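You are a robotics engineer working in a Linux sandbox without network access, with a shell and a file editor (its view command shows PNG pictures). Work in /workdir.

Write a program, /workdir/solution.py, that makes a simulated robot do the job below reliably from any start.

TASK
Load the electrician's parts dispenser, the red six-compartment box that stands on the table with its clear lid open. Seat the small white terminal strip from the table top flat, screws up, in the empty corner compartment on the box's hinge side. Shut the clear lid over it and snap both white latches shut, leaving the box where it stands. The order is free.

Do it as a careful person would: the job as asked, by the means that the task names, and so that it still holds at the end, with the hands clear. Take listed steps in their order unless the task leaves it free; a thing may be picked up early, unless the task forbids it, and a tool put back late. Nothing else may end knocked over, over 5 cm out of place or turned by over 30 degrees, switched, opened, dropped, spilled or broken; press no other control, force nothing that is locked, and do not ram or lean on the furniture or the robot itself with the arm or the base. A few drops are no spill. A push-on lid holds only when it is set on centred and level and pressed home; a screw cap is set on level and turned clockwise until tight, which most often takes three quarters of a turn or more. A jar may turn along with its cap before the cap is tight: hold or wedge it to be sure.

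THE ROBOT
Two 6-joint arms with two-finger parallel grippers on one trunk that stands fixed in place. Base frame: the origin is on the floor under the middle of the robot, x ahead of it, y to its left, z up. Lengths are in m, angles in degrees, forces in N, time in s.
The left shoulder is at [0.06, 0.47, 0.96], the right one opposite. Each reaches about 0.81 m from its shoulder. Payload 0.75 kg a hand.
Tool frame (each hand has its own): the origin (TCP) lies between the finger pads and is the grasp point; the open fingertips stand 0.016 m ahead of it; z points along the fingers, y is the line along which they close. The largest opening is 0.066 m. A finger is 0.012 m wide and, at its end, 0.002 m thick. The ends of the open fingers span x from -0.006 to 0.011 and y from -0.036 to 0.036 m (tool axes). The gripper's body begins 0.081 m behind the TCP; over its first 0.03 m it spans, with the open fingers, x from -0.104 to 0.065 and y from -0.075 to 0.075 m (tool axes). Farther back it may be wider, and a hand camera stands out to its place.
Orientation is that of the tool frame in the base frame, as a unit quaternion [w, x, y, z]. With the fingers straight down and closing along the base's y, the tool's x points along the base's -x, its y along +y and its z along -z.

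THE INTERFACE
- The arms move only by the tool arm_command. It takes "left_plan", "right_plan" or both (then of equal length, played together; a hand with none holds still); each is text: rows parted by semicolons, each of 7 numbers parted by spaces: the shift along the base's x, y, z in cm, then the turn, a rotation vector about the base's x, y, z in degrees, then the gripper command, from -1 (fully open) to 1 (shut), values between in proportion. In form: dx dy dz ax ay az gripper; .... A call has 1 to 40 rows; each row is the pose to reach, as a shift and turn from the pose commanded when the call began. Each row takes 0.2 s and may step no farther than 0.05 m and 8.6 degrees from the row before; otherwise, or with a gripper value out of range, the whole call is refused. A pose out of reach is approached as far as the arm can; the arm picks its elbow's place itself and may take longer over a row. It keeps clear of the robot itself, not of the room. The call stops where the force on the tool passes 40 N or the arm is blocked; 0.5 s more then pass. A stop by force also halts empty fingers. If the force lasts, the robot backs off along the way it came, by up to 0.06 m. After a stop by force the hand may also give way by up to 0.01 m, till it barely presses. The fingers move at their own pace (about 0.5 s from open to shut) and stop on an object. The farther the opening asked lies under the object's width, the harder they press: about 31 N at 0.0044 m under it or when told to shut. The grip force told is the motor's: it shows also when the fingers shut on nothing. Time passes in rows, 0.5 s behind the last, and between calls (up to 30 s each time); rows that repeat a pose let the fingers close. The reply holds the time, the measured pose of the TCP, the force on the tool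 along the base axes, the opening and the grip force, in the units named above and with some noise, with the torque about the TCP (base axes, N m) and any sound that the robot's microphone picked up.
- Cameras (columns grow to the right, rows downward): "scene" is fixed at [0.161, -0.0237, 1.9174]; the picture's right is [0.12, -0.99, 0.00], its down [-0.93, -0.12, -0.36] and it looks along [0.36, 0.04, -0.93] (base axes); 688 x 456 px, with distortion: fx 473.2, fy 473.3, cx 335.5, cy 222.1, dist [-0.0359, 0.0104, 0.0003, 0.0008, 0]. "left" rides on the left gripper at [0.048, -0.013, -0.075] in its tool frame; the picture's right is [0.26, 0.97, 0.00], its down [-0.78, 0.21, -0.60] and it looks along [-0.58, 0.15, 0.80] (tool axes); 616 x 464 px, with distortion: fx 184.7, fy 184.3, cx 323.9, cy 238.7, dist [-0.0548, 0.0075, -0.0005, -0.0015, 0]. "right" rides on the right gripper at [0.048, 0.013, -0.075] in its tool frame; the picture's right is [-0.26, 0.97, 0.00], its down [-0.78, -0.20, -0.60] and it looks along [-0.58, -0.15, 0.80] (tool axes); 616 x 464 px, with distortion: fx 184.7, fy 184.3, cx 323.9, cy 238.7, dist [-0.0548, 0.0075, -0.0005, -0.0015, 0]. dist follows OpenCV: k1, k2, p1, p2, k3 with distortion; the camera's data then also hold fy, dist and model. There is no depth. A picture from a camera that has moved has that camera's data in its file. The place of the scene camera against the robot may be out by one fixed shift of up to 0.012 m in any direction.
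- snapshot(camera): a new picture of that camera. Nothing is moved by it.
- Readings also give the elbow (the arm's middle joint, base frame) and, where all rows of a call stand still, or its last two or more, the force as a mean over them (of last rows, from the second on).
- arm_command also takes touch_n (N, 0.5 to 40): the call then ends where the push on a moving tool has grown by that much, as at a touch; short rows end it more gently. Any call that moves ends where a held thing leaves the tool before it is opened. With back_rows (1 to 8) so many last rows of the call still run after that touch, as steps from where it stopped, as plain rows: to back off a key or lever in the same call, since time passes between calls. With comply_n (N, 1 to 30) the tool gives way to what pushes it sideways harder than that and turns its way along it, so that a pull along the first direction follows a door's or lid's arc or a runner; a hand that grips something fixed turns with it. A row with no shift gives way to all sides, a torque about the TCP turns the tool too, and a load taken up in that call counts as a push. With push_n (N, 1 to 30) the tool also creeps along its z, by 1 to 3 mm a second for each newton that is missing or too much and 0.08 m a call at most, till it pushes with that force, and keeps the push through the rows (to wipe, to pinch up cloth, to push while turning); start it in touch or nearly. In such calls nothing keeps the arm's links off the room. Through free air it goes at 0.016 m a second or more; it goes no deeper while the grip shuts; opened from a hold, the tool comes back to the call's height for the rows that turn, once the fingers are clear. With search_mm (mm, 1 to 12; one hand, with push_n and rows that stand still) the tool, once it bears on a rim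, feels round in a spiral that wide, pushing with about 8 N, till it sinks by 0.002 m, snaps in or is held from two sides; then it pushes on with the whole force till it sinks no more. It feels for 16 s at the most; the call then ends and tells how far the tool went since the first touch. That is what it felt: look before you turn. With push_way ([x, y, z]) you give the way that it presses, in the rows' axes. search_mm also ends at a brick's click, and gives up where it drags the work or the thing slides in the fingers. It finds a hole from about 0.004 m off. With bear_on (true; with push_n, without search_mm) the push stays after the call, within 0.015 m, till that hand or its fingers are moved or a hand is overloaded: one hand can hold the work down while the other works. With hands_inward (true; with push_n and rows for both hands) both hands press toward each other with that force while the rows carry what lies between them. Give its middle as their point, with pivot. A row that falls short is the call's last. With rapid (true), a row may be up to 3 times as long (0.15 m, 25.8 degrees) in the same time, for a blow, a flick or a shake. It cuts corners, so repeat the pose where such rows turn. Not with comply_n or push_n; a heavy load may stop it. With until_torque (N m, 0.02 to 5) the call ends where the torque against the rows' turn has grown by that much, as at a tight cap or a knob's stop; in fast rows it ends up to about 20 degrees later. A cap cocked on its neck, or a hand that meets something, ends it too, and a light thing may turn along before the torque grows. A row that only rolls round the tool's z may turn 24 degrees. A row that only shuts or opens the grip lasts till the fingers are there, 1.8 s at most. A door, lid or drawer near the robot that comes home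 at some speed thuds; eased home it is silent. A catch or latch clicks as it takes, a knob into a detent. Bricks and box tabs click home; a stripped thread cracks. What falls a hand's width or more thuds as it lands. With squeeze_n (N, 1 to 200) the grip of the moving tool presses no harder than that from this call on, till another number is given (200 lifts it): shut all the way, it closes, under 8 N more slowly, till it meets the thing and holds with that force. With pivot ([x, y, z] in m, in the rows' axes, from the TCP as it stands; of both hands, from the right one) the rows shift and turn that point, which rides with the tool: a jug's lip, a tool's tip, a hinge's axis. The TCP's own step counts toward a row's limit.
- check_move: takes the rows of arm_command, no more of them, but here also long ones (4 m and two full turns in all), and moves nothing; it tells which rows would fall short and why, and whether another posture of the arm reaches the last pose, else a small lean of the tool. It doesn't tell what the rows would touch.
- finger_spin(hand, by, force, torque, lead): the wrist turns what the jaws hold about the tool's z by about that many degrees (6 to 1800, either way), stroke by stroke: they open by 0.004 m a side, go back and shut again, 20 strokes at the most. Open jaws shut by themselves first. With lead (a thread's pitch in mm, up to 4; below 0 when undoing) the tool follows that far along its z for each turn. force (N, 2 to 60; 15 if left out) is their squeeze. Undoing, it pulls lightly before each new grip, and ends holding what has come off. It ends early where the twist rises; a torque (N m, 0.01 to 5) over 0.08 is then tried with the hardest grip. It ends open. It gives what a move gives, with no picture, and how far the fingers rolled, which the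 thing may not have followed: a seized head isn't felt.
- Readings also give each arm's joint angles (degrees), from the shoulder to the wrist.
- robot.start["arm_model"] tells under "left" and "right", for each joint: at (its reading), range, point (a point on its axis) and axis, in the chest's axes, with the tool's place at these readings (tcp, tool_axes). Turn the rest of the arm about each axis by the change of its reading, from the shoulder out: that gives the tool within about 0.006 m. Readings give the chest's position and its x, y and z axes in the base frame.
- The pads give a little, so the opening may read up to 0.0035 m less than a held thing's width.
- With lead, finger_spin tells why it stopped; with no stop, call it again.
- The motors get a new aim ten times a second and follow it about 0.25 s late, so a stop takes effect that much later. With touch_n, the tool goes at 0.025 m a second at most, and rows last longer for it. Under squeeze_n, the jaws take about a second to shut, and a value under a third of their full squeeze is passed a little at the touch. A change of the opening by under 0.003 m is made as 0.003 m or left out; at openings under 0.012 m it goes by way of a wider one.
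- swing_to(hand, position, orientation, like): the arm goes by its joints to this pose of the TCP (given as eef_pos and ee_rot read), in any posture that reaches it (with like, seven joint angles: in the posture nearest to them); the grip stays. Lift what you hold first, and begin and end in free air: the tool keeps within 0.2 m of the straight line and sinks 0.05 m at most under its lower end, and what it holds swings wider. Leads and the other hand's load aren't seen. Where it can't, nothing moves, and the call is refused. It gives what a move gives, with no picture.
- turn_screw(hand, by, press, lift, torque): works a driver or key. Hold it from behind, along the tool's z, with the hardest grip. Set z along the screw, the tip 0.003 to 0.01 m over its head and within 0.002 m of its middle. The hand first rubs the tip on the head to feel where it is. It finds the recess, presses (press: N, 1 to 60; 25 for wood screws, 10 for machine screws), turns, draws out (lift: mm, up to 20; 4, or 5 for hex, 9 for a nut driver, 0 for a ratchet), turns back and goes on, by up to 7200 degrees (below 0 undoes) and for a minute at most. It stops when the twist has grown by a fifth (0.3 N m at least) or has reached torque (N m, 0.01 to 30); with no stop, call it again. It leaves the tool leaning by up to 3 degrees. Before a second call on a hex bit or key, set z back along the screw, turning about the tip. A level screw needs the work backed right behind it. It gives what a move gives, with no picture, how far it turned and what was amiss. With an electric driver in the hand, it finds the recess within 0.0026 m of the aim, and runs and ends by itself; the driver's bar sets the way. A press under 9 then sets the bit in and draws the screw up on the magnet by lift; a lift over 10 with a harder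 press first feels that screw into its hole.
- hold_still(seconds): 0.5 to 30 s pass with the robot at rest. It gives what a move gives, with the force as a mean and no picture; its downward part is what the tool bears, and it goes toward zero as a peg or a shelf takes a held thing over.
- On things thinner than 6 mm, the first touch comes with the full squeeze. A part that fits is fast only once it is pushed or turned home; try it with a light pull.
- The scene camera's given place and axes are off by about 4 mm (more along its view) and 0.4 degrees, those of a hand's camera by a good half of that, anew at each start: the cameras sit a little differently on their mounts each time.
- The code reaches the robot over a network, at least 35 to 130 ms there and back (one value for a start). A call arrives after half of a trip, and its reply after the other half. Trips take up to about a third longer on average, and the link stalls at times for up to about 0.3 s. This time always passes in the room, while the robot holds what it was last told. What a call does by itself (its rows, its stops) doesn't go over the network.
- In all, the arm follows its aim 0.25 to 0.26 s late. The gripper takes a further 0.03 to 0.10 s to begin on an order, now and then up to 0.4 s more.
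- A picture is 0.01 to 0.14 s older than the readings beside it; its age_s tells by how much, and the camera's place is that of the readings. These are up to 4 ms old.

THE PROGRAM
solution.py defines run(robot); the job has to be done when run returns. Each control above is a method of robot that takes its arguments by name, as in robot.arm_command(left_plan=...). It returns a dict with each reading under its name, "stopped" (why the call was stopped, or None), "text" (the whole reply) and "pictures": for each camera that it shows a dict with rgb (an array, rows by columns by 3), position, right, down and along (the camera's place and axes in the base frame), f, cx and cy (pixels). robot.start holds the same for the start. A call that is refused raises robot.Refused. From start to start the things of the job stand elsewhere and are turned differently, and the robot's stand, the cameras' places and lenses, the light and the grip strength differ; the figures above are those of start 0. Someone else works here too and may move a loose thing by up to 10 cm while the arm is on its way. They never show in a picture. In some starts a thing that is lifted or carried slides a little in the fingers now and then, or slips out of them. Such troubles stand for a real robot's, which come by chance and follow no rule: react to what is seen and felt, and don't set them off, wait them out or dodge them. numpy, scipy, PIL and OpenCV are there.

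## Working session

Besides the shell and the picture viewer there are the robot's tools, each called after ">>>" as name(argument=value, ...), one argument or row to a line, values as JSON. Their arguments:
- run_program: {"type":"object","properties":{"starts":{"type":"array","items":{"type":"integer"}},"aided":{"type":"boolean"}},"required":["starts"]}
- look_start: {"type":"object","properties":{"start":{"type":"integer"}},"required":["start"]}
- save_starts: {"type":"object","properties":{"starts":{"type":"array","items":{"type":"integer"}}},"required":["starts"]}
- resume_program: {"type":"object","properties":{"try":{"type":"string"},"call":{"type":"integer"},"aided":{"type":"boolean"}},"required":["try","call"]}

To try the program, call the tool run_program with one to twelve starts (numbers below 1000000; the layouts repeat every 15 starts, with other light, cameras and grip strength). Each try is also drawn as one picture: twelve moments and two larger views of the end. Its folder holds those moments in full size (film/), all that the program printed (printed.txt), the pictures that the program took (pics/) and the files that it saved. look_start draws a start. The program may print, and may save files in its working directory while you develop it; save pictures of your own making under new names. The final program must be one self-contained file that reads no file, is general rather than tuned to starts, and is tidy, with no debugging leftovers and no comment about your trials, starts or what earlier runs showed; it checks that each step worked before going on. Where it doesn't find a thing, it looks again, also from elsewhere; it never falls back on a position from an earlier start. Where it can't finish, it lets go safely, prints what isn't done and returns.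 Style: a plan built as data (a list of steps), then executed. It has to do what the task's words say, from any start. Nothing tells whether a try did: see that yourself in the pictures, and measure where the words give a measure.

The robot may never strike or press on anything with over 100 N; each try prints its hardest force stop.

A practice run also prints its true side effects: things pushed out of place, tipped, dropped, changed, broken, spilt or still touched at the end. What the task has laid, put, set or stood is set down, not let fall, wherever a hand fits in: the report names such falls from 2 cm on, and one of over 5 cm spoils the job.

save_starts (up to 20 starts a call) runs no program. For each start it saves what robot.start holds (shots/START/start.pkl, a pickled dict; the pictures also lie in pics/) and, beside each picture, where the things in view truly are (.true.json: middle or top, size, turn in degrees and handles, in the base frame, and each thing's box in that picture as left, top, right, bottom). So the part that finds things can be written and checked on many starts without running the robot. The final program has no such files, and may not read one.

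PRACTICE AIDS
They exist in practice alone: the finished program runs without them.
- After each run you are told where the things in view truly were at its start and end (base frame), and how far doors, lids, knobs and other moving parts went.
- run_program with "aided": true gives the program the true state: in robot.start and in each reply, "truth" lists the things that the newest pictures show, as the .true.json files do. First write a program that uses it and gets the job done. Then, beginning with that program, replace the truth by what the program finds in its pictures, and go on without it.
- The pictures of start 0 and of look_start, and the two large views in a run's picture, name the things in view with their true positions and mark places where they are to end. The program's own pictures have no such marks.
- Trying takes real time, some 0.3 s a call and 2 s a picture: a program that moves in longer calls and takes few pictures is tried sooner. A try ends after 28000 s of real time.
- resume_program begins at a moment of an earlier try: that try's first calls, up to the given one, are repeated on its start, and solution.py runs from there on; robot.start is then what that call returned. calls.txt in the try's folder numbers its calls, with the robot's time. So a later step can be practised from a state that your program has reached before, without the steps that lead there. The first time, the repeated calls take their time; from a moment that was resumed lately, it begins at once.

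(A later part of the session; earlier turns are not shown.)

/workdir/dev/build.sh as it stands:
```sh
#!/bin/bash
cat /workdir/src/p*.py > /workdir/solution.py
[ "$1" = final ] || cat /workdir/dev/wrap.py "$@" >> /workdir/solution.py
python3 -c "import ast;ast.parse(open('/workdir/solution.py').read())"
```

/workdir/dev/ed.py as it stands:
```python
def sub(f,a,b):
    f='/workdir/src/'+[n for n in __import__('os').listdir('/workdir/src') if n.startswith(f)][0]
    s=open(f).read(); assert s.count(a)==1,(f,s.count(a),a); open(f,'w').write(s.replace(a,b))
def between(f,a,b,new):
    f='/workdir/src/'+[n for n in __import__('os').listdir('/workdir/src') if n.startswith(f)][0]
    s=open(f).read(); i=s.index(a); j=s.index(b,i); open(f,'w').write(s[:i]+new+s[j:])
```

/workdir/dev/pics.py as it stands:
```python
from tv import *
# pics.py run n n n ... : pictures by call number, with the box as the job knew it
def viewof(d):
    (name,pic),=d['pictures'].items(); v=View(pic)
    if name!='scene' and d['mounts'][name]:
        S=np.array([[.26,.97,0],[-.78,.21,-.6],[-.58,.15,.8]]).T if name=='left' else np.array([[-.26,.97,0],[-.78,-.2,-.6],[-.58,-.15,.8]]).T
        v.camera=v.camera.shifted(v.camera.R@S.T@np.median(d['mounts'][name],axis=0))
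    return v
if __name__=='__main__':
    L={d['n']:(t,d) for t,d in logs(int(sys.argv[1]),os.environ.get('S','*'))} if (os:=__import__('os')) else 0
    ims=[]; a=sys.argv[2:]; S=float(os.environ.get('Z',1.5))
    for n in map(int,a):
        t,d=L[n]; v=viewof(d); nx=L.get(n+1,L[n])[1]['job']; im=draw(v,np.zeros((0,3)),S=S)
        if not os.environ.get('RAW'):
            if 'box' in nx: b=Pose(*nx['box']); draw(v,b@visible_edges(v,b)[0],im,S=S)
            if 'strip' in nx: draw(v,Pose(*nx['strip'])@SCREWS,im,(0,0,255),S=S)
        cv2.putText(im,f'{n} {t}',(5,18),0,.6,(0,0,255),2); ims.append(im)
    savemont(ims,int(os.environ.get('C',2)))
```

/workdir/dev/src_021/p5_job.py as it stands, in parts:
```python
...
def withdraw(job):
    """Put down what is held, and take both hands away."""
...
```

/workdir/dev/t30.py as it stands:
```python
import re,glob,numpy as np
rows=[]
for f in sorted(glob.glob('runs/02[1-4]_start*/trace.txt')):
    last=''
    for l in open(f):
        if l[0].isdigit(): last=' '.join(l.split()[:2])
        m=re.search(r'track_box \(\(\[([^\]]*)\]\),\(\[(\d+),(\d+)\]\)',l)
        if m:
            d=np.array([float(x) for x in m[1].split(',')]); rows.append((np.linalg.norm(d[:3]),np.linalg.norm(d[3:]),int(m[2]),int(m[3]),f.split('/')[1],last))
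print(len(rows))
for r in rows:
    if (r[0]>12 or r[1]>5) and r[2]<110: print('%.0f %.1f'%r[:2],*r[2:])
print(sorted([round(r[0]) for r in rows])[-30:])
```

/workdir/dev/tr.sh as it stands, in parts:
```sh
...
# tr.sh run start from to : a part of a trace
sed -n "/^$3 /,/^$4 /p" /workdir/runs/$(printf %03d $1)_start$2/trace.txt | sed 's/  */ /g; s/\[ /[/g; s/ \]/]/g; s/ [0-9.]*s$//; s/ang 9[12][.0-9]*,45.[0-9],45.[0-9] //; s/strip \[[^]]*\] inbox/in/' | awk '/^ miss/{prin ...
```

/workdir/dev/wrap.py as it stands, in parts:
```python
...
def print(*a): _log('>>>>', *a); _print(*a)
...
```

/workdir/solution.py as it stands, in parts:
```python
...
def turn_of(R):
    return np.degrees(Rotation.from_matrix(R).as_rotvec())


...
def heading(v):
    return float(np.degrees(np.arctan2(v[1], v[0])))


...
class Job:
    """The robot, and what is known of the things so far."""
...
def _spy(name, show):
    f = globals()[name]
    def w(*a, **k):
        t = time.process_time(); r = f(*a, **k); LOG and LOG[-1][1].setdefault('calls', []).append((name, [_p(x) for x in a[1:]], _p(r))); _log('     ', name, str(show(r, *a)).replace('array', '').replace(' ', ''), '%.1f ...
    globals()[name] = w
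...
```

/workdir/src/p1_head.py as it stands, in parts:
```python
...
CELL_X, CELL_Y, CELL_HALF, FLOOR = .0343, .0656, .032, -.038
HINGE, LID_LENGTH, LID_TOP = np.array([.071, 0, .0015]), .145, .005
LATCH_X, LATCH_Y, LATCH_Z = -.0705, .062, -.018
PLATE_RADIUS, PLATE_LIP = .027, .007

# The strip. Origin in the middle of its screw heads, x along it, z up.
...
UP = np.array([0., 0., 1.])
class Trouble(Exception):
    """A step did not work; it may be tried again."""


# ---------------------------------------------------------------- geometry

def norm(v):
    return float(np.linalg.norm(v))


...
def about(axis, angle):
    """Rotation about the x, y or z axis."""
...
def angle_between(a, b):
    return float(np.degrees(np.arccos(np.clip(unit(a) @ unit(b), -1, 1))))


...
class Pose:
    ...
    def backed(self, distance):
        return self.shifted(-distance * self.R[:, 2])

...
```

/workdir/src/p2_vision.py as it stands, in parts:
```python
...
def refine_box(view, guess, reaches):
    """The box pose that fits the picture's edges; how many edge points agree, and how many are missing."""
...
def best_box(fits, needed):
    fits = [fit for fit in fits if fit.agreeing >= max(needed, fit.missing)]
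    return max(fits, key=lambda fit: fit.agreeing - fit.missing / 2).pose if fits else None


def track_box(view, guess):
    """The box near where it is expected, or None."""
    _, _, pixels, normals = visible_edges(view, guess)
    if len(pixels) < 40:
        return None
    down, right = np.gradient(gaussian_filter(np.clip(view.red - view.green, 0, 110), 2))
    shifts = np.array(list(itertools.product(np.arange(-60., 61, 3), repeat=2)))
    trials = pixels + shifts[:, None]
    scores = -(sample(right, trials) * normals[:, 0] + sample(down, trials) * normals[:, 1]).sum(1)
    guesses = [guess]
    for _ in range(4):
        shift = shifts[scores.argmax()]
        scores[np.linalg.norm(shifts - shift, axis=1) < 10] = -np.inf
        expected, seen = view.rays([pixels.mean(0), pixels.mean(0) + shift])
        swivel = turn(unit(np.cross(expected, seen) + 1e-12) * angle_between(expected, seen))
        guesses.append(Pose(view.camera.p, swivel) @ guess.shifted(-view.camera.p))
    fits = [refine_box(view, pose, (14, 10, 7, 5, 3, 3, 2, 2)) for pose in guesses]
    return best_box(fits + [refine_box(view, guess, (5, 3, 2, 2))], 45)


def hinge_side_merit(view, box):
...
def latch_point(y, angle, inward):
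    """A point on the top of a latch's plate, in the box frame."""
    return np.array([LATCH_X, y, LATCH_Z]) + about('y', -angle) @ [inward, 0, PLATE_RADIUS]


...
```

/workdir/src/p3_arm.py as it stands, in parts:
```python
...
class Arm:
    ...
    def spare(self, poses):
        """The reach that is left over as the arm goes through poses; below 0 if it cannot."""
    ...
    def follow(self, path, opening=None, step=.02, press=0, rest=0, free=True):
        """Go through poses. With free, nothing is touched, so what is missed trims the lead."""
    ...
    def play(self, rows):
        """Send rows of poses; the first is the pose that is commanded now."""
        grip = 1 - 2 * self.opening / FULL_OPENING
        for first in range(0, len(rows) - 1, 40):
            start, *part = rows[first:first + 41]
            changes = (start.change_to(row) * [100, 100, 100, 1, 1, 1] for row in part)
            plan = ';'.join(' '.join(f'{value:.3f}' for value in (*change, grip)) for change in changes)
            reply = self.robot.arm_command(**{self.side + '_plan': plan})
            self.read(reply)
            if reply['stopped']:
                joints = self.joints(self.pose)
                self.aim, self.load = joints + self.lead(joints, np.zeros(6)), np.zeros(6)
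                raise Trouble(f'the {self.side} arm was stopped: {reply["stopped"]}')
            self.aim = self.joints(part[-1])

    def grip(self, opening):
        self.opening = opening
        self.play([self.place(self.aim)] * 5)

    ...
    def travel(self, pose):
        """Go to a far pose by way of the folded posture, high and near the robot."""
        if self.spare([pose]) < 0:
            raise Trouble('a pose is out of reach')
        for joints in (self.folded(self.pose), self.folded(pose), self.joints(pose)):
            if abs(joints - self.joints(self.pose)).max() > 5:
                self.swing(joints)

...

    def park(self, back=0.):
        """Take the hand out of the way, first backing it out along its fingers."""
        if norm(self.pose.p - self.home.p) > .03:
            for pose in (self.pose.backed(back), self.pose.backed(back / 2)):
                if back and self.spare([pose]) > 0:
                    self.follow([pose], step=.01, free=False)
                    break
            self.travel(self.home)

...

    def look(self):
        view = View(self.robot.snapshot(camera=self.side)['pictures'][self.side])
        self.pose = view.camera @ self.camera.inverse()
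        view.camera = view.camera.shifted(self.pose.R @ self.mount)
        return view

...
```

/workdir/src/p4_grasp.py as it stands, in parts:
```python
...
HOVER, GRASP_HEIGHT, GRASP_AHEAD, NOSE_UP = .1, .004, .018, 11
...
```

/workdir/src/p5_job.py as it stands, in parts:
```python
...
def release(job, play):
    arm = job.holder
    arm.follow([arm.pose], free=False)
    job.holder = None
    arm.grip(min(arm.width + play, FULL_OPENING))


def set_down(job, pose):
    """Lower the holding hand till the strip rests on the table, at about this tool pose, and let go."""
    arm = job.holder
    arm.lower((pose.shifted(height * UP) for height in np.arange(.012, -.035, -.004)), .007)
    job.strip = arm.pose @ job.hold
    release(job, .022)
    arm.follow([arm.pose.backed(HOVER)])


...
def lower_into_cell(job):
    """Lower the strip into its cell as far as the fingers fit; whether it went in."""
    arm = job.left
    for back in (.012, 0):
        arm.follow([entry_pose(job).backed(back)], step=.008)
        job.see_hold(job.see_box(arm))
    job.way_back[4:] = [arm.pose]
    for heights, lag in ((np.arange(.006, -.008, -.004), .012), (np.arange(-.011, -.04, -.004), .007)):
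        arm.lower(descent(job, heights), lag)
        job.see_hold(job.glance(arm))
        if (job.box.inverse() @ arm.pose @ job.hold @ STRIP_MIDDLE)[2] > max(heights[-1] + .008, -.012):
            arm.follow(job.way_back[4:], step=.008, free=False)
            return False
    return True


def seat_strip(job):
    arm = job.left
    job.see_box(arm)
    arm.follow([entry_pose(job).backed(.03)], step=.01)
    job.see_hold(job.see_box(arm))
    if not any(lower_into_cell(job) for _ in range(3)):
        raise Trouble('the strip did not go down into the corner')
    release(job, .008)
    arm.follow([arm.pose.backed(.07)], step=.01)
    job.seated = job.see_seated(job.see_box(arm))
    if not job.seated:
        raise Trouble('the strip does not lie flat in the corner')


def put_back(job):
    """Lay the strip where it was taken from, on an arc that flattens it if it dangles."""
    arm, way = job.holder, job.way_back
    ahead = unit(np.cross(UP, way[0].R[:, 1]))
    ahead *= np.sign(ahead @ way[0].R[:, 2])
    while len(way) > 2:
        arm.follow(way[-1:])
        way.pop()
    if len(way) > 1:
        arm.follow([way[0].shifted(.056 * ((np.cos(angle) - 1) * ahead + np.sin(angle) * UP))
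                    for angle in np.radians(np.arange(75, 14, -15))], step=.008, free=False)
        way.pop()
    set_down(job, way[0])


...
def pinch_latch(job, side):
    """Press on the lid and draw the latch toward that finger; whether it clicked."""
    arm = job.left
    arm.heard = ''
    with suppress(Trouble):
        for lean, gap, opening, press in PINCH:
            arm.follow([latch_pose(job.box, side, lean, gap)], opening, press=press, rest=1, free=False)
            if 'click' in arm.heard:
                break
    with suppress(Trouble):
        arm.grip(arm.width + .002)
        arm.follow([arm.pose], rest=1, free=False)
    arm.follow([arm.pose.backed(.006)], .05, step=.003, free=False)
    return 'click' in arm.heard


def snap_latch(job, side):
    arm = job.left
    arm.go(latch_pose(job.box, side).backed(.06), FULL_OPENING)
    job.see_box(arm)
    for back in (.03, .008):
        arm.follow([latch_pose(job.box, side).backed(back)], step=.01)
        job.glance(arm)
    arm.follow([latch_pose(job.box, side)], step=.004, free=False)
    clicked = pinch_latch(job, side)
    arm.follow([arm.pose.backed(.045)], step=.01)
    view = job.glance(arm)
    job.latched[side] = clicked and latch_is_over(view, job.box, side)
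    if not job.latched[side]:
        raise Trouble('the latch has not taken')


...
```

```bash
cd /workdir; sed -i 's/if (r\[0\]>12 or r\[1\]>5) and r\[2\]<110/if (r[0]>22 or r[1]>6.5)/' dev/t30.py; python3 dev/t30.py; sed -n 70,110p runs/024_start100/trace.txt | sed 's/  */ /g' | cut -c1-150
```

```text
779
9 9.1 233 23 021_start3 10 survey_corner>travel>swing
21 6.6 244 18 021_start6 10 survey_corner>travel>swing
21 6.7 203 9 021_start6 40 survey_corner>travel>swing
24 4.5 232 29 021_start8 10 survey_corner>travel>swing
24 4.5 229 28 021_start8 55 survey_corner>travel>swing
24 4.6 228 32 021_start8 77 survey_corner>travel>swing
24 4.0 211 107 022_start0 114 shut_lid>look_over_box>go>follow
22 4.5 246 19 022_start10 10 attempt>survey_corner>travel>swing
5 7.3 270 53 022_start10 22 shift_strip>hover>go>follow
6 6.5 80 14 022_start10 85 seat_strip>lower_into_cell>lower>follow
34 3.3 155 52 022_start10 99 attempt>shut_lid>travel>swing
29 3.6 158 76 022_start10 118 shut_lid>look_over_box>go>follow
42 20.9 85 71 022_start4 24 shift_strip>hover>go>follow
44 29.2 149 71 022_start4 43 lay_strip_ready>shift_strip>set_down>follow
25 4.5 230 31 022_start8 10 attempt>survey_corner>travel>swing
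17 12.7 145 41 022_start8 22 shift_strip>hover>go>follow
31 10.0 180 63 022_start8 48 strip_is_ready>hover>go>follow
45 6.3 231 61 022_start8 119 attempt>shut_lid>travel>swing
59 6.6 251 72 022_start8 138 shut_lid>look_over_box>go>follow
24 3.9 226 126 023_start0 115 shut_lid>look_over_box>go>follow
23 4.5 242 21 024_start100 10 survey_corner>travel>swing
5 7.5 129 73 024_start100 23 shift_strip>hover>go>follow
23 4.6 186 18 024_start100 68 survey_corner>travel>swing
33 3.7 155 56 024_start100 231 shut_lid>travel>swing
28 4.2 172 95 024_start100 251 shut_lid>look_over_box>go>follow
27 19.3 144 22 024_start102 67 shift_strip>hover>go>follow
48 6.7 0 308 024_start102 71 lay_strip_ready>shift_strip>take>follow
80 39.3 229 112 024_start103 18 shift_strip>hover>go>follow
24 30.9 91 194 024_start103 22 lay_strip_ready>shift_strip>take>follow
36 13.6 184 147 024_start103 24 lay_strip_ready>shift_strip>take>follow
30 8.3 128 37 024_start104 71 strip_is_ready>hover>go>follow
24 3.7 208 103 024_start105 112 shut_lid>look_over_box>go>follow
12 7.1 222 22 024_start106 6 survey_corner>travel>swing
22 3.3 188 52 024_start106 93 shut_lid>travel>swing
22 4.0 198 75 024_start106 113 shut_lid>look_over_box>go>follow
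15 7.2 241 19 024_start107 6 survey_corner>travel>swing
35 8.1 59 40 024_start107 22 lay_strip_ready>shift_strip>take>follow
14 8.5 146 17 024_start107 31 survey_corner>travel>swing
92 24.0 159 85 024_start13 18 shift_strip>hover>go>follow
23 4.9 150 108 024_start13 20 shift_strip>hover>go>follow
134 18.4 80 84 024_start13 22 lay_strip_ready>shift_strip>take>follow
90 14.1 134 147 024_start13 39 lay_strip_ready>shift_strip>set_down>follow
44 11.4 156 23 024_start13 47 strip_is_ready>hover>go>follow
[23, 23, 23, 24, 24, 24, 24, 24, 24, 24, 25, 27, 28, 29, 30, 31, 33, 34, 35, 36, 42, 44, 44, 45, 48, 59, 80, 90, 92, 134]
44 shift_strip>set_down>release>grip r 74.3 [ 0.4187 -0.0863 0.8979] w 0.0373 0.1 Fz 13.6 | box [0.536 0.073 0.929] [0. 5.9 0. ] ang 91.9,45.5,45.3 st
45 lay_strip_ready>shift_strip>set_down>follow r 76.2 [ 0.452 -0.1276 0.98 ] w 0.0391 0.0 Fz -7.9 
 miss [ 1.3 -1.7 -4. -0.3 0.2 0.1] q [ 30. 37. 55. 30. 93. -111.]
 track_box (([-2.3,7.3,3.5,1.9,-0.4,-0.3]),([189,115]),([-0.8,4.4,2.2])) 0.6s
 track_strip (([0.8,0.4,-1.8,-5.5,2.2,-1.5]),np.int64(11),'inbox',([-116.,-159.8,-53.7])) 1.7s
47 hover>park>travel>swing r 80.4 [ 0.2913 -0.3357 1.1677] w 0.0391 0.0 Fz 8.5 
48 hover>park>travel>swing r 82.6 [ 0.3248 -0.4691 1.1676] w 0.0391 0.1 Fz 4.0 
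49 hover>park>travel>swing r 83.5 [ 0.3031 -0.4701 1.1594] w 0.0391 0.0 Fz 10.4 
50 hover>go>travel>swing l 84.9 [0.2329 0.2681 1.1693] w 0.0299 0.1 Fz 10.7 
51 hover>go>travel>swing l 88.3 [0.1881 0.238 1.1687] w 0.0299 0.0 Fz 7.4 
52 hover>go>travel>swing l 90.1 [ 0.3871 -0.0581 0.9945] w 0.0299 0.1 Fz -6.7 
53 strip_is_ready>hover>go>follow l 90.9 [ 0.3878 -0.0621 0.9854] w 0.066 0.3 Fz -5.8 
 miss [ 0.3 -0.4 0.2 -0.3 -0.1 -0. ] q [ 61. 40. 48. -9. 67. -159.]
 track_box (([10.6,-5.9,13.4,3.1,-2.,-2.1]),([138,27]),([2.3,2.3,0.2])) 0.3s
 track_strip (([5.8,1.7,-0.1,-2.6,-1.5,-1.2]),np.int64(12),'inbox',([-116.4,-159.2,-54.5])) 1.9s
55 strip_is_ready>hover>go>follow l 94.0 [ 0.3958 -0.0598 0.9881] w 0.066 0.0 Fz -8.1 
 miss [ 0.4 -1.1 2.2 -0. -0.3 0.1] q [ 60. 40. 46. -8. 67. -161.]
 track_box (([-0.1,0.7,-1.,-0.,0.1,0.]),([150,16]),([2.2,2.4,0.2])) 0.6s
 track_strip (([0.,0.6,-1.1,3.4,-1.2,0.1]),np.int64(12),'inbox',([-116.1,-158.7,-54.8])) 2.9s
57 pick_strip>take>follow l 99.2 [ 0.4106 -0.0758 0.9375] w 0.04 0.1 Fz -6.3 
 miss [ 0.3 1.1 -2.9 0.2 -0. -0.2] q [ 60. 51. 37. -10. 70. -162.]
 track_box (([-3.7,-2.9,1.2,0.5,-0.,0.2]),([63,38]),([2.8,2.4,0.4])) 0.5s
 track_strip (([-3.6,-2.5,1.4,1.,-0.1,0.1]),np.int64(12),'inbox',([-116.6,-158.3,-53.1])) 0.6s
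59 pick_strip>take>follow l 101.4 [ 0.4152 -0.0863 0.917 ] w 0.04 0.0 Fz -4.0 
 miss [ 0.1 0.1 -2.2 0.1 0.3 -0.1] q [ 60. 58. 27. -10. 73. -162.]
 track_box None 0.2s
 track_strip (([-1.,-1.1,0.6,1.8,-1.6,0.1]),np.int64(12),'inbox',([-117.4,-159.2,-52.5])) 0.3s
>>>> Could not pick up the strip: the strip cannot be taken this way.
61 clear_hands>park>follow l 104.5 [ 0.3911 -0.0678 0.9767] w 0.04 0.1 Fz 4.6 
 miss [-0.7 1.3 -3.9 0.5 0.4 0.1] q [ 62. 47. 35. -11. 77. -161.]
62 clear_hands>park>travel>swing l 106.4 [0.187 0.2359 1.1691] w 0.04 0.0 Fz 10.0 
63 clear_hands>park>travel>swing l 109.8 [0.2314 0.2696 1.1687] w 0.04 0.0 Fz -0.3 
64 clear_hands>park>travel>swing l 111.2 [0.2952 0.1967 1.2007] w 0.04 0.1 Fz -18.7 
66 survey_corner>travel>swing l 113.9 [0.2329 0.2686 1.1693] w 0.04 0.2 Fz 11.1 
67 survey_corner>travel>swing l 116.2 [0.2653 0.3032 1.1692] w 0.04 0.1 Fz 12.0 
68 survey_corner>travel>swing l 118.0 [0.5407 0.055 1.0389] w 0.04 0.1 Fz -5.0 
 track_box (([-2.,-5.8,-21.8,4.5,-0.8,-0.3]),([186,18]),([3.8,5.3,0.3])) 0.4s
70 survey_corner>follow l 119.8 [0.5483 0.0335 0.9701] w 0.0299 0.1 Fz 6.2 
 miss [-1.9 -0.8 -3.1 0.3 0.3 -0.1] q [ 40. 39. 56. 8. 47. 167.]
 track_box (([-4.3,-5.5,0.5,0.1,-1.2,-0.9]),([149,17]),([4.,4.,-0.6])) 0.4s
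 track_strip None 1.2s
```

```bash
cd /workdir; cat > dev/t30.py <<'E'
import re,glob,numpy as np
rows=[]
for f in sorted(glob.glob('runs/02[1-4]_start*/trace.txt')):
    last=''
    for l in open(f):
        if l[0].isdigit(): last=' '.join(l.split()[:3])
        m=re.search(r'track_box \(\(\[([^\]]*)\]\),\(\[(\d+),(\d+)\]\),\(\[([^\]]*)\]',l)
        if m:
            d=np.array([float(x) for x in m[1].split(',')]); a=np.array([float(x) for x in m[4].split(',')]); rows.append((np.linalg.norm(d[:3]),np.linalg.norm(d[3:]),np.linalg.norm(a[:2]),a,int(m[2]),int(m[3]),f.split('/')[1],last[:3],last[-1]))
print(len(rows))
for r in rows:
    if (r[0]>33 or r[1]>8 or r[2]>11): print('%.0f %.1f %.1f'%r[:3],*r[3:])
E
python3 dev/t30.py
```

```text
779
9 9.1 4.3 [ 4.2  1.1 -3.5] 233 23 021_start3 10  l
24 4.5 12.9 [ 1.2 12.8  1.6] 232 29 021_start8 10  l
7 0.4 12.6 [ 1.4 12.5  1.5] 155 22 021_start8 12  l
24 4.5 12.8 [ 1.2 12.7  1.7] 229 28 021_start8 55  l
7 0.4 12.5 [ 1.3 12.4  1.6] 164 17 021_start8 57  l
24 4.6 12.8 [ 1.2 12.7  1.7] 228 32 021_start8 77  l
7 0.2 12.6 [ 1.3 12.5  1.6] 165 14 021_start8 79  l
34 3.3 8.1 [ 4.9  6.4 -1.6] 155 52 022_start10 99  l
42 20.9 20.7 [-17.9  10.4  -5.3] 85 71 022_start4 24  r
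19 1.8 20.8 [-18.7   9.2  -4.1] 68 9 022_start4 26  r
44 29.2 28.8 [ 1.2 28.8  4.7] 149 71 022_start4 43  r
25 4.5 12.8 [ 1.1 12.8  1.7] 230 31 022_start8 10  l
7 0.4 12.6 [ 1.4 12.5  1.5] 157 19 022_start8 12  l
17 12.7 1.8 [-1.8  0.3  3.1] 145 41 022_start8 22  r
31 10.0 10.5 [ 3.3 10.   3.7] 180 63 022_start8 48  l
4 1.5 11.7 [ 4.1 11.   4.4] 66 51 022_start8 54  l
7 1.6 11.4 [ 1.2 11.3  2.5] 122 24 022_start8 63  l
3 0.4 11.5 [ 1.4 11.4  2.7] 135 17 022_start8 66  l
3 0.1 11.6 [ 1.6 11.5  2.7] 140 15 022_start8 68  l
3 0.6 12.1 [ 2.  11.9  2.7] 132 14 022_start8 70  l
4 1.2 11.4 [ 1.6 11.3  1.8] 121 12 022_start8 75  l
4 0.1 11.3 [ 1.5 11.2  1.8] 136 12 022_start8 78  l
1 0.2 11.2 [ 1.5 11.1  1.6] 126 18 022_start8 80  l
2 0.3 11.3 [ 1.8 11.2  1.6] 111 12 022_start8 85  l
1 0.2 11.3 [ 1.7 11.2  1.7] 101 8 022_start8 88  l
2 0.2 11.2 [ 1.6 11.1  1.6] 138 10 022_start8 91  l
3 0.6 11.4 [ 1.7 11.3  1.4] 89 9 022_start8 98  l
2 0.4 11.2 [ 1.8 11.1  1. ] 85 10 022_start8 105 l
14 1.8 12.2 [ 1.4 12.1 -1. ] 252 45 022_start8 114 l
45 6.3 10.0 [-2.3  9.7 -5.6] 231 61 022_start8 119 l
59 6.6 7.8 [ 5.1  5.9 -1.9] 251 72 022_start8 138 l
27 19.3 22.0 [ -1.3  22.  -10.4] 144 22 024_start102 67  r
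48 6.7 26.1 [ 2.  26.  -6.1] 0 308 024_start102 71  r
80 39.3 43.4 [-23.8  36.3  -2.6] 229 112 024_start103 18  r
8 5.2 46.6 [-22.   41.1  -4. ] 211 88 024_start103 20  r
24 30.9 31.0 [-29.   10.9   0.1] 91 194 024_start103 22  r
36 13.6 26.5 [-22.9  13.4  12.2] 184 147 024_start103 24  r
30 8.3 5.7 [-1.7  5.4 -3. ] 128 37 024_start104 71  l
35 8.1 12.3 [7.4 9.8 6. ] 59 40 024_start107 22  r
14 8.5 8.6 [1.2 8.5 0.8] 146 17 024_start107 31  l
92 24.0 26.1 [-19.6  17.2  -0.2] 159 85 024_start13 18  r
23 4.9 22.7 [-15.   17.   -2.1] 150 108 024_start13 20  r
134 18.4 9.4 [ -4.4   8.3 -14.5] 80 84 024_start13 22  r
90 14.1 16.3 [-0.4 16.3 -3.5] 134 147 024_start13 39  r
44 11.4 5.6 [ 1.3  5.4 -0.4] 156 23 024_start13 47  l
```

```bash
cd /workdir; grep -E "staging|>>>>|seatings" runs/024_start100/trace.txt | cut -c1-200; sed -n 110,150p runs/024_start100/trace.txt | sed 's/  */ /g' | cut -c1-130 | grep -v travel; cat dev/t8.py
```

```text
      seatings [(-36,37.8),(-34,37.9),(-32,38.1)] 0.0s
      staging_move ('right',180,-35,([0.4124,-0.0882,0.8883]),140) 0.5s
      staging_move ('right',180,-30,([0.4083,-0.086,0.8967]),140) 0.4s
>>>> Could not pick up the strip: the strip cannot be taken this way.
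      seatings [(-36,38.0),(-34,38.1),(-32,38.3)] 0.0s
>>>> Could not seat the strip: the left arm was stopped: stopped in row 2 (left hand): the force on the tool passed its limit at 40 N (the readings are from after the stop); the commanded pose is now 
      seatings [(-34,37.4),(-32,37.6)] 0.0s
      staging_move ('right',0,0,([0.4115,-0.0839,0.8927]),140) 0.6s
      staging_move ('right',0,0,([0.4032,-0.0797,0.8913]),-40) 0.6s
>>>> Done: the strip is seated, the lid is shut and both latches have clicked.
 track_strip None 1.2s
 track_strip None 1.3s
 seatings [(-36,38.0),(-34,38.1),(-32,38.3)] 0.0s
72 survey_corner>follow l 124.2 [0.5326 0.0525 1.0021] w 0.0299 0.0 Fz 1.2 
 miss [ 0.3 0.6 0.5 0.2 0.2 -0.2] q [ 40. 32. 62. 8. 49. 167.]
80 strip_is_ready>hover>go>follow l 141.3 [ 0.3957 -0.0552 0.9827] w 0.066 0.0 Fz -1.8 
 miss [ 1.5 -1.3 0.8 -0.3 -0.2 0.1] q [ 60. 39. 50. -10. 65. -157.]
 track_box (([5.4,2.1,16.9,-1.6,-1.7,0.7]),([150,23]),([2.4,2.4,0.1])) 0.6s
 track_strip (([-2.6,-6.7,2.6,4.2,-5.2,-2.9]),np.int64(12),'inbox',([-116.,-158.4,-54.1])) 2.1s
82 strip_is_ready>hover>go>follow l 145.1 [ 0.3817 -0.0628 0.9783] w 0.066 0.0 Fz 3.8 
 miss [ 0.6 -0.3 -2.3 0.1 0.5 0.3] q [ 64. 38. 54. -18. 62. -156.]
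 track_box (([0.5,-1.2,2.9,-0.1,-0.4,-0.1]),([158,39]),([2.3,2.,0.])) 0.6s
 track_strip (([0.2,-1.2,2.8,-3.8,2.8,-0.2]),np.int64(12),'inbox',([-116.7,-159.,-53.7])) 1.9s
84 pick_strip>take>follow l 149.3 [ 0.4051 -0.0745 0.9394] w 0.04 0.0 Fz -3.1 
 miss [-0.8 0.1 -1.5 0. -0.1 -0. ] q [ 61. 43. 53. -14. 55. -158.]
 track_box (([-3.4,-3.3,-3.,0.1,0.5,-0.4]),([74,37]),([2.4,2.4,-0.4])) 0.2s
 track_strip (([-4.8,-1.9,-2.,1.2,-0.5,-0.3]),np.int64(12),'inbox',([-116.5,-158.4,-53.4])) 0.2s
86 pick_strip>take>follow l 151.0 [ 0.4108 -0.0856 0.9172] w 0.04 0.0 Fz -3.5 
 miss [-0.2 -0.2 -0.5 -0.3 -0.1 -0. ] q [ 61. 47. 49. -14. 55. -158.]
 track_box None 0.2s
 track_strip (([-1.5,-1.1,0.6,1.2,-0.5,-0.1]),np.int64(12),'inbox',([-117.9,-159.3,-52.8])) 0.2s
88 pick_strip>take>follow l 152.4 [ 0.4192 -0.095 0.8963] w 0.04 0.1 Fz -1.9 
 miss [-0.5 -0.4 -0.5 -0.1 -0. -0.1] q [ 61. 53. 41. -15. 58. -159.]
 track_box None 0.0s
 track_strip (([-1.1,-0.4,0.1,-0.8,-0.,0.2]),np.int64(12),'inbox',([-119.1,-159.8,-52.8])) 0.2s
90 pick_strip>take>grip l 154.4 [ 0.4203 -0.0947 0.8964] w 0.017 24.1 Fz 0.9 | box [0.536 0.073 0.929] [0. 5.9 0. ] ang 91.9,45.5,
91 carry_strip>follow l 155.6 [ 0.4044 -0.0817 0.9251] w 0.017 23.7 Fz -0.2 | box [0.536 0.073 0.929] [0. 5.9 0. ] ang 91.9,45.5,4
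 miss [-1.3 2.5 -1.3 0.6 0.5 0. ] q [ 62. 47. 48. -15. 59. -158.]
 track_strip (([1.,0.5,0.1,0.1,-0.,1.3]),np.int64(12),'inbox',([-133.2,-146.8,-8.1])) 0.2s
93 carry_strip>follow l 157.3 [ 0.3717 -0.0597 0.9943] w 0.017 24.0 Fz 2.9 | box [0.536 0.073 0.929] [0. 5.9 0. ] ang 91.9,45.5,45
 miss [-0.6 0.4 -0.6 0.4 0.4 0.1] q [ 64. 36. 55. -16. 63. -157.]
 track_strip (([-0.,-0.,0.1,0.5,-0.5,-0.1]),np.int64(12),'inbox',([-170.8,-120.4,57.1])) 0.2s
95 carry_strip>follow l 160.3 [0.5458 0.0186 0.9955] w 0.017 23.8 Fz -8.0 | box [0.536 0.073 0.929] [0. 5.9 0. ] ang 91.9,45.5,45.
 miss [ 2.4 -2.1 0.6 -0.3 -0.3 0.2] q [ 45. 42. 44. -6. 57. -170.]
 track_strip (([-0.,0.,-0.1,-0.7,0.1,-0.]),np.int64(12),'inbox',([2.5,-42.4,64.8])) 0.3s
from tv import *
rng=np.random.default_rng(int(sys.argv[1]) if len(sys.argv)>1 else 0)
for k in range(15):
    r=Fake(k); L,R=Arm(r,'left'),Arm(r,'right'); box,strip=layout(k); cell=np.array([CELL_X,-CELL_Y-.0015,0]); t=time.time()
    op=seatings(L,box,cell); d=seating_grasp(L,box,strip,op)
    print(k,[(a,round(b,1),round(angle_between(h.R[:,2],-box.R[:,2]),1),round(L.joints(h)[2])) for a,b,h in op],end=' ')
    if d[0]>.004: print('direct',round(d[0],3),d[1].side,round(d[1].tilt),d[2],round(time.time()-t,1)); continue
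    pl=list(staging_places(L,box,op)); t1=time.time()
    grasps = [Grasp(arm, side, tilt) for arm in (R,L) for side in (0, 180, 90, 270) for tilt in range(-35, 46, 5)]
    g,w=staging_move(grasps,box,strip,pl)
    print(len(pl),g.arm.side,g.side,g.tilt,(box.inverse()@w[-1].p).round(3)[:2],round(heading(w[-1].R[:,0])),round(heading(strip.R[:,0])),(w[1].p-w[0].p)[2].round(3),np.round([g.margin(box,strip),g.margin(box,w[-1]),g.carrying_margin(box,w),seating_grasp(L,box,w[-1],op)[0]],3),round(t1-t,1),round(time.time()-t1,1))
```

```bash
cd /workdir/dev; cp -r ../src src_024; cat > /tmp/e.py <<'E'
from ed import *
sub('p1','''    """A step did not work; it may be tried again."""
''','''    """A step did not work; it may be tried again."""


class Stopped(Trouble):
    """The robot ended a move early. Near full stretch the joints' friction alone can bring that about."""
''')
sub('p1','HINGE, LID_LENGTH, LID_TOP = np.array([.071, 0, .0015]), .145, .005','HINGE, LID_LENGTH = np.array([.071, 0, .0015]), .145')
sub('p1','''LATCH_X, LATCH_Y, LATCH_Z = -.0705, .062, -.018
PLATE_RADIUS, PLATE_LIP = .027, .007
''','''LATCH_X, LATCH_Y, LATCH_Z, LATCH_LENGTH = -.0705, .062, -.018, .027
''')
sub('p2','PLATE_RADIUS','LATCH_LENGTH')
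sub('p3','''                raise Trouble(f'the {self.side} arm was stopped: {reply["stopped"]}')
            self.aim''','''                raise Stopped(f'the {self.side} arm was stopped: {reply["stopped"]}')
            self.aim''')
sub('p3','''            raise Trouble(f'the {self.side} arm was stopped: {reply["stopped"]}')

    def folded''','''            raise Stopped(f'the {self.side} arm was stopped: {reply["stopped"]}')

    def folded''')
between('p3','    def park(self','    def look(self','''    def withdraw(self, pose):
        """Go away from the work to a pose, setting off anew where the move is stopped."""
        for _ in range(3):
            with suppress(Stopped):
                return self.follow([pose], step=.008, free=False)
        raise Trouble(f'the {self.side} arm cannot withdraw')

    def park(self, back=0.):
        """Take the hand out of the way, first backing it out along its fingers."""
        if norm(self.pose.p - self.home.p) > .03:
            for pose in (self.pose.backed(back), self.pose.backed(back / 2)):
                if back and self.spare([pose]) > 0:
                    self.withdraw(pose)
                    break
            self.travel(self.home)

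    def lower(self, poses, lag):
        """Go down through poses till something makes the hand lag this far behind."""
        for pose in poses:
            if pose.p[2] < self.pose.p[2]:
                with suppress(Stopped):
                    self.follow([pose], free=False)
            if self.pose.p[2] - pose.p[2] > lag:
                return

''')
sub('p2','''    fits = [refine_box(view, pose, (14, 10, 7, 5, 3, 3, 2, 2)) for pose in guesses]
    return best_box(fits + [refine_box(view, guess, (5, 3, 2, 2))], 45)
''','''    fits = [refine_box(view, pose, (14, 10, 7, 5, 3, 3, 2, 2)) for pose in guesses]
    fits.append(refine_box(view, guess, (5, 3, 2, 2)))
    return best_box([fit for fit in fits if norm(fit.pose.p - guess.p) < .03 or fit.agreeing > 60 + fit.missing], 45)
''')
sub('p2','''    fits = [fit for fit in fits if fit.agreeing >= max(needed, fit.missing)]
''','''    """The pose of the best fit that has enough agreeing points and stands about level; or None."""
    fits = [fit for fit in fits
            if fit.agreeing >= max(needed, fit.missing) and angle_between(fit.pose.R[:, 2], UP) < 17]
''')
sub('p5','''(np.arange(-.011, -.04, -.004), .007)):''','''(np.arange(-.011, -.04, -.004), .009)):''')
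sub('p5','''            arm.follow(job.way_back[4:], step=.008, free=False)
''','''            arm.withdraw(job.way_back[4])
''')
sub('p5','''    arm.follow([arm.pose.backed(.07)], step=.01)
    job.seated''','''    arm.withdraw(arm.pose.backed(.07))
    job.seated''')
sub('p5','''        arm.follow(way[-1:])
        way.pop()
''','''        arm.withdraw(way[-1])
        way.pop()
''')
sub('p5','''    arm.follow([arm.pose], free=False)
    job.holder = None
''','''    with suppress(Stopped):
        arm.follow([arm.pose], free=False)
    job.holder = None
''')
sub('p5','''    arm.follow([arm.pose.backed(HOVER)])
''','''    arm.withdraw(arm.pose.backed(HOVER))
''')
sub('p5','''    with suppress(Trouble):
        for lean''','''    with suppress(Stopped):
        for lean''')
sub('p5','''    with suppress(Trouble):
        arm.grip(arm.width + .002)''','''    with suppress(Stopped):
        arm.grip(arm.width + .002)''')
sub('p5','''    arm.follow([arm.pose.backed(.045)], step=.01)
''','''    arm.withdraw(arm.pose.backed(.045))
''')
E
python3 /tmp/e.py; ./build.sh; cat t27.py | head -40; cat tv.py
```

```text
from pics import *
import collections, tv
def brass0(view):
    red, green, blue = np.moveaxis(cv2.GaussianBlur(view.rgb, (0, 0), .8), 2, 0)
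    return np.log((np.minimum(red, green) + 25) / (blue + 25))
def brass1(view):
    red, green, blue = np.moveaxis(cv2.GaussianBlur(view.rgb, (0, 0), .8), 2, 0) + 25
    return np.log(np.minimum(red, green) / blue) * np.clip(3 - 1.3 * red / green, 0, 1)
def brass2(view):
    red, green, blue = np.moveaxis(cv2.GaussianBlur(view.rgb, (0, 0), .8), 2, 0) + 25
    return np.log(np.minimum(red, green) / blue) * np.clip(3 - 1.3 * red / green, 0, 1) + np.maximum(green - 200, 0) / 300
F=[brass0,brass1,brass2]
stat=collections.defaultdict(list)
for f in sorted(glob.glob('/workdir/runs/02[%s]_start*'%sys.argv[1])):
    r,s=int(f.split('/')[-1][:3]),int(f.split('start')[1])
    for t,d in logs(r,s):
        for name,a,res in d.get('calls',[])[:3]:
            if name!='track_strip' or not d.get('pictures') or len(a)<3 or a[1]>.02: continue
            v=viewof(d); g=Pose(*a[0]); out=[]
            for b in F:
                tv.brass=b; p=track_strip(v,g,a[1],a[2]); out.append((p,0 if p is None else refine_strip(v,b(v),p)[1].sum()))
            kind='hold' if a[1]==.01 else 'take'
            dd=[-1 if p is None else round(norm((p.p-g.p))*1e3,1) for p,_ in out]
            stat[kind].append([o[1] for o in out]+dd)
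            if min(o[1] for o in out)<10 or np.ptp(dd)>3: print(r,s,d['n'],kind,[int(o[1]) for o in out],dd)
for k,x in stat.items():
    x=np.array(x); print(k,len(x),x[:,:3].mean(0),np.percentile(x[:,3:],[50,90],axis=0).round(2).tolist())
import sys,pickle,glob,json,time
exec(''.join(open(f).read() for f in sorted(glob.glob('/workdir/src/p*.py'))))
np.set_printoptions(precision=4,suppress=True,linewidth=170)
def things(k):
    T={}
    for f in glob.glob(f'/workdir/shots/{k}/pics/*.true.json'):
        for x in json.load(open(f))['things']: T[x['name']]=x
    return T
def logs(run,start='*'): return pickle.load(open(glob.glob(f'/workdir/runs/{run:03d}_start{start}')[0]+'/log.pkl','rb'))
def draw(v,P,img=None,col=(0,255,0),S=2,r=4):
    if img is None: img=cv2.resize(np.clip(v.rgb,0,255).astype(np.uint8),None,fx=S,fy=S,interpolation=cv2.INTER_CUBIC)
    for p in v.project(P): cv2.circle(img,(int((p[0]+.5)*S*4),int((p[1]+.5)*S*4)),r,col,-1,cv2.LINE_AA,2)
    return img
def savemont(ims,cols,out='/tmp/m.png'):
    h=max(i.shape[0] for i in ims); w=max(i.shape[1] for i in ims)
    W=np.zeros((h*((len(ims)+cols-1)//cols),w*cols,3),np.uint8)
    for k,i in enumerate(ims): W[k//cols*h:k//cols*h+i.shape[0],k%cols*w:k%cols*w+i.shape[1]]=i
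    cv2.imwrite(out,W[...,::-1])
class Fake:
    def __init__(s,k): s.start=pickle.load(open(f'/workdir/shots/{k}/start.pkl','rb'))
def layout(k):
    T=things(k); s=T['terminal strip']; g=np.array(T['empty corner of the wiring compartment box']['top']); R=about('y',5.9)
    return Pose(g-R@[CELL_X,-CELL_Y,FLOOR],R),Pose([*s['centre'][:2],.895],about('z',s['yaw']))Traceback (most recent call last):
  File "/tmp/e.py", line 1, in <module>
    from ed import *
ModuleNotFoundError: No module named 'ed'
```

```bash
cd /workdir/dev; PYTHONPATH=. python3 /tmp/e.py; ./build.sh; cat t28.py | head -30; cat t29.py | head -30; cat pics.py
```

```text
from pics import *
import tv
brass1=brass
def brass0(view):
    red, green, blue = np.moveaxis(cv2.GaussianBlur(view.rgb, (0, 0), .8), 2, 0)
    return np.log((np.minimum(red, green) + 25) / (blue + 25))
ims=[]
for f in sorted(glob.glob('/workdir/runs/02[%s]_start*'%sys.argv[1])):
    r,s=int(f.split('/')[-1][:3]),int(f.split('start')[1]); L=logs(r,s)
    for i,(t,d) in enumerate(L):
        c=[a for name,a,res in d.get('calls',[]) if name=='track_strip' and len(a)<3]
        if not c or not d.get('pictures') or 'survey' in t: continue
        v=viewof(d); g=Pose(*c[0][0]); out=[]; box=Pose(*L[i+1][1]['job']['box'])
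        for b in (brass0,brass1):
            tv.brass=b
            for dark in (False,True):
                p=track_strip(v,g,.015,dark=dark); im=b(v)+(np.log(cv2.GaussianBlur(v.green,(0,0),1)+20) if dark else 0)
                out.append('-' if p is None else '%d z%.0f s%.0f'%(refine_strip(v,im,p)[1].sum(),((p.p-g.p)@box.R)[2]*1e3,angle_between(p.R[:,2],box.R[:,2])))
        print(r,s,d['n'],out)
        x,y=v.project(g.p).astype(int); ims.append(cv2.resize(np.clip(v.rgb[max(y-45,0):y+45,x-40:x+40],0,255).astype(np.uint8),None,fx=3,fy=3,interpolation=cv2.INTER_CUBIC))
savemont(ims,7)
from tv import *
def ribs(view,image,strip):
    on,before,after=(view.at(image,strip@(SCREWS+[shift,0,0])) for shift in (0,-PITCH/2,PITCH/2))
    return np.median(on-(before+after)/2), np.mean(np.clip(on-np.maximum(before,after),-.05,.05))/.05
out=[]; F=[]
for k in range(55):
    v=View(Fake(k).start['pictures']['scene']); b=search_box(v); B,S=layout(k); im=towers(v)
    m=match_strip(v,im,Pose(b.p+STRIP_LEVEL*UP),.42); sc,p=m[0]
    o=[(x,*ribs(v,im,q)) for x,q in m if norm(q.p-p.p)>.05]; F+=o
    out.append((sc,*ribs(v,im,p),sc+.2*ribs(v,im,p)[1],max(x+.2*z for x,y,z in o)))
out=np.array(out); F=np.array(F); print(out.min(0).round(2),np.median(out,0).round(2),out.max(0).round(2),(out[:,3]-out[:,4]).min()); print(np.percentile(F,[50,90,99,100],axis=0).round(2), np.sort(out[:,3])[:6].round(2), np.sort(out[:,4])[-6:].round(2))
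from tv import *
# pics.py run n n n ... : pictures by call number, with the box as the job knew it
def viewof(d):
    (name,pic),=d['pictures'].items(); v=View(pic)
    if name!='scene' and d['mounts'][name]:
        S=np.array([[.26,.97,0],[-.78,.21,-.6],[-.58,.15,.8]]).T if name=='left' else np.array([[-.26,.97,0],[-.78,-.2,-.6],[-.58,-.15,.8]]).T
        v.camera=v.camera.shifted(v.camera.R@S.T@np.median(d['mounts'][name],axis=0))
    return v
if __name__=='__main__':
    L={d['n']:(t,d) for t,d in logs(int(sys.argv[1]),os.environ.get('S','*'))} if (os:=__import__('os')) else 0
    ims=[]; a=sys.argv[2:]; S=float(os.environ.get('Z',1.5))
    for n in map(int,a):
        t,d=L[n]; v=viewof(d); nx=L.get(n+1,L[n])[1]['job']; im=draw(v,np.zeros((0,3)),S=S)
        if not os.environ.get('RAW'):
            if 'box' in nx: b=Pose(*nx['box']); draw(v,b@visible_edges(v,b)[0],im,S=S)
            if 'strip' in nx: draw(v,Pose(*nx['strip'])@SCREWS,im,(0,0,255),S=S)
        cv2.putText(im,f'{n} {t}',(5,18),0,.6,(0,0,255),2); ims.append(im)
    savemont(ims,int(os.environ.get('C',2)))
```

```bash
cd /workdir; grep -H -E "in the fingers|held thing left" runs/*/printed.txt | cut -c1-170; ls runs | wc -l; ls runs/024_start13; cat runs/022_start4/*.txt | grep -i -E "slip|slid|trouble|someone|moved" | cut -c1-250 | head
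```

```text
runs/021_start3/printed.txt:Could not carry the strip: the strip has moved in the fingers.
runs/021_start3/printed.txt:<run_path>.Trouble: the left arm was stopped: stopped in row 1 (left hand): the held thing left the tool; the commanded pose is now the measur
runs/021_start6/printed.txt:Could not lay the strip ready: the strip is not in the fingers.
runs/022_start4/printed.txt:Could not carry the strip: the left arm was stopped: stopped in row 3 (left hand): the held thing left the tool; the commanded pose is now the
runs/023_start11/printed.txt:Could not seat the strip: the strip has moved in the fingers.
45
calls.txt
film
film.png
log.pkl
pics
printed.txt
solution.py
trace.txt
```

```bash
cd /workdir; f(){ grep -B$3 -A2 -E "$2" runs/$1/trace.txt | sed 's/  */ /g; s/ang 9[12][.0-9]*,45.[0-9],45.[0-9] //; s/stopped in.*measured one/STOP/' | grep -v miss | cut -c1-230; echo; }; f 021_start3 "Could not carry" 7; f 021_start6 "Could not lay the strip ready: the strip is not in" 7; f 022_start4 "Could not carry" 5; f 023_start11 "Could not seat" 12; cat runs/022_start4/printed.txt
```

```text
53 pick_strip>take>follow l 86.8 [ 0.4088 -0.0847 0.9008] w 0.0399 0.0 Fz -1.4 
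 track_strip (([-1.1,0.5,-0.8,-0.2,-1.2,-0.]),np.int64(12),'inbox',([-123.4,-163.2,-28.4])) 0.4s
55 pick_strip>take>grip l 89.0 [ 0.4102 -0.0848 0.9001] w 0.0171 23.2 Fz 1.2 | box [0.536 0.073 0.929] [0. 5.9 0. ] strip [ 0.409 -0.071 0.888] inbox [-122. -144. -54.] y140.0 t1
56 carry_strip>follow l 90.3 [ 0.3955 -0.0725 0.9289] w 0.0186 0.0 Fz -1.7 | box [0.536 0.073 0.929] [0. 5.9 0. ] strip [ 0.399 -0.063 0.899] inbox [-133. -136. -44.] y138.0 t22
 track_strip None 0.1s
>>>> Could not carry the strip: the strip has moved in the fingers.
58 withdraw>put_back>follow l 91.8 [ 0.3934 -0.0697 0.9333] w 0.0 18.2 Fz -4.0 STOP | box [0.536 0.073 0.929] [0. 5.9 0. ] strip [ 0.399 -0.068 0.887] inbox [-132. -141. -56.] y131.0 t0
>>>> ^^^^^

28 stage_strip>take>follow r 45.4 [ 0.4063 -0.0599 0.9241] w 0.04 0.1 Fz 7.0 | box [0.536 0.123 0.929] [0. 5.9 0. ] strip [ 0.452 -0.083 0.887] inbox [ -79. -206. -50.] y118.0 t0
 track_strip (([49.6,-32.5,0.2,-0.6,1.2,-0.2]),np.int64(12),'inbox',([-85.1,-197.3,-60.6])) 0.2s
30 stage_strip>take>follow r 47.4 [ 0.4525 -0.0863 0.9114] w 0.0397 0.0 Fz 2.8 | box [0.536 0.123 0.929] [0. 5.9 0. ] strip [ 0.471 -0.091 0.888] inbox [ -60. -214. -47.] y118.0 t1
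 track_strip (([20.1,-5.9,0.3,-0.4,0.4,-0.1]),np.int64(12),'inbox',([-65.4,-204.1,-59.1])) 0.3s
32 stage_strip>take>grip r 49.6 [ 0.4551 -0.0881 0.9119] w 0.0 24.0 Fz 7.5 | box [0.536 0.123 0.929] [0. 5.9 0. ] strip [ 0.468 -0.097 0.887] inbox [ -63. -220. -49.] y116.0 t0
>>>> Could not lay the strip ready: the strip is not in the fingers.
33 withdraw>follow r 51.8 [ 0.4626 -0.1025 0.9779] w 0.0 24.3 Fz -8.8 | box [0.536 0.123 0.929] [0. 5.9 0. ] strip [ 0.467 -0.098 0.887] inbox [ -64. -221. -49.] y116.0 t0

 track_box None 0.1s
 track_strip (([-0.7,-0.4,-0.3,-1.6,1.8,0.1]),np.int64(12),'inbox',([-119.6,-209.4,-72.])) 0.4s
61 attempt>pick_strip>take>grip l 96.8 [ 0.4287 -0.0711 0.8986] w 0.0172 33.1 Fz -0.3 | box [0.536 0.123 0.929] [0. 5.9 0. ] strip [ 0.419 -0.068 0.888] inbox [-112. -191. -53.] y-29.0 t0
62 attempt>carry_strip>follow l 98.7 [ 0.4153 -0.0661 0.9302] w 0.0 25.7 Fz -6.2 STOP | box [0.536 0.123 0.929] [0. 5.9 0. ] strip [ 0.408 -0.063 0.887] inbox [-123. -186. -55.] y-31.0 t0
>>>> Could not carry the strip: the left arm was stopped: STOP.
63 attempt>clear_hands>release>follow l 99.5 [ 0.4153 -0.0661 0.9304] w 0.0 26.0 Fz -4.6 

 track_strip (([-1.5,1.1,0.4,0.,-0.8,0.4]),np.int64(12),'inbox',([-95.8,-137.4,-24.1])) 0.2s
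56 carry_strip>follow l 98.5 [ 0.4316 -0.0069 1.0037] w 0.0168 31.7 Fz -5.7 | box [0.536 0.123 0.929] [0. 5.9 0. ] strip [ 0.421 -0.004 0.996] inbox [-121. -127. 55.] y151.0 t0
 track_strip (([-0.,0.,-0.1,0.2,-0.1,-0.]),np.int64(12),'inbox',([-120.8,-128.3,55.7])) 0.2s
58 carry_strip>follow l 101.0 [0.5536 0.075 1.0031] w 0.0168 31.8 Fz 7.5 | box [0.536 0.123 0.929] [0. 5.9 0. ] strip [0.545 0.076 0.993] inbox [ 2. -47. 65.] y150.0 t13
 track_strip (([0.2,0.,0.4,0.2,-1.5,0.2]),np.int64(10),'inbox',([2.5,-47.3,66.2])) 0.3s
 track_box (([-0.5,0.5,-0.2,-0.3,-0.1,-0.2]),([113,24]),([-0.3,5.9,-0.7])) 0.3s
61 seat_strip>follow l 103.5 [0.5694 0.0617 0.9782] w 0.0168 32.5 Fz 1.1 | box [0.536 0.123 0.929] [0. 5.9 0. ] strip [0.561 0.063 0.968] inbox [ 21. -60. 42.] y149.0 t15
 track_box (([0.8,0.3,0.3,0.2,0.1,0.]),([109,18]),([-0.1,6.,-0.7])) 0.5s
 track_strip None 0.2s
>>>> Could not seat the strip: the strip has moved in the fingers.
63 clear_hands>put_back>follow l 105.5 [0.5542 0.0742 1.0046] w 0.0168 32.2 Fz 2.9 | box [0.536 0.123 0.929] [0. 5.9 0. ] strip [0.545 0.076 0.995] inbox [ 2. -47. 67.] y150.0 t14

Could not carry the strip: the left arm was stopped: stopped in row 3 (left hand): the held thing left the tool; the commanded pose is now the measured one.
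Done: the strip is seated, the lid is shut and both latches have clicked.
```

```bash
cd /workdir/dev; cat > noscene.py <<'E'
_ov = Job.overviews
def w(s):
    g = _ov(s); next(g); yield from g
Job.overviews = w
_spy('search_box', lambda r, *a: r and (r.p, turn_of(r.R).round(1)))
_spy('search_strip', lambda r, *a: r and (r.p, heading(r.R[:, 0])))
E
./build.sh noscene.py; tail -8 ../solution.py
```

```text
    except Exception: print(traceback.format_exc()[-700:])
    finally: pickle.dump(LOG, open('log.pkl', 'wb'))
_ov = Job.overviews
def w(s):
    g = _ov(s); next(g); yield from g
Job.overviews = w
_spy('search_box', lambda r, *a: r and (r.p, turn_of(r.R).round(1)))
_spy('search_strip', lambda r, *a: r and (r.p, heading(r.R[:, 0])))
```

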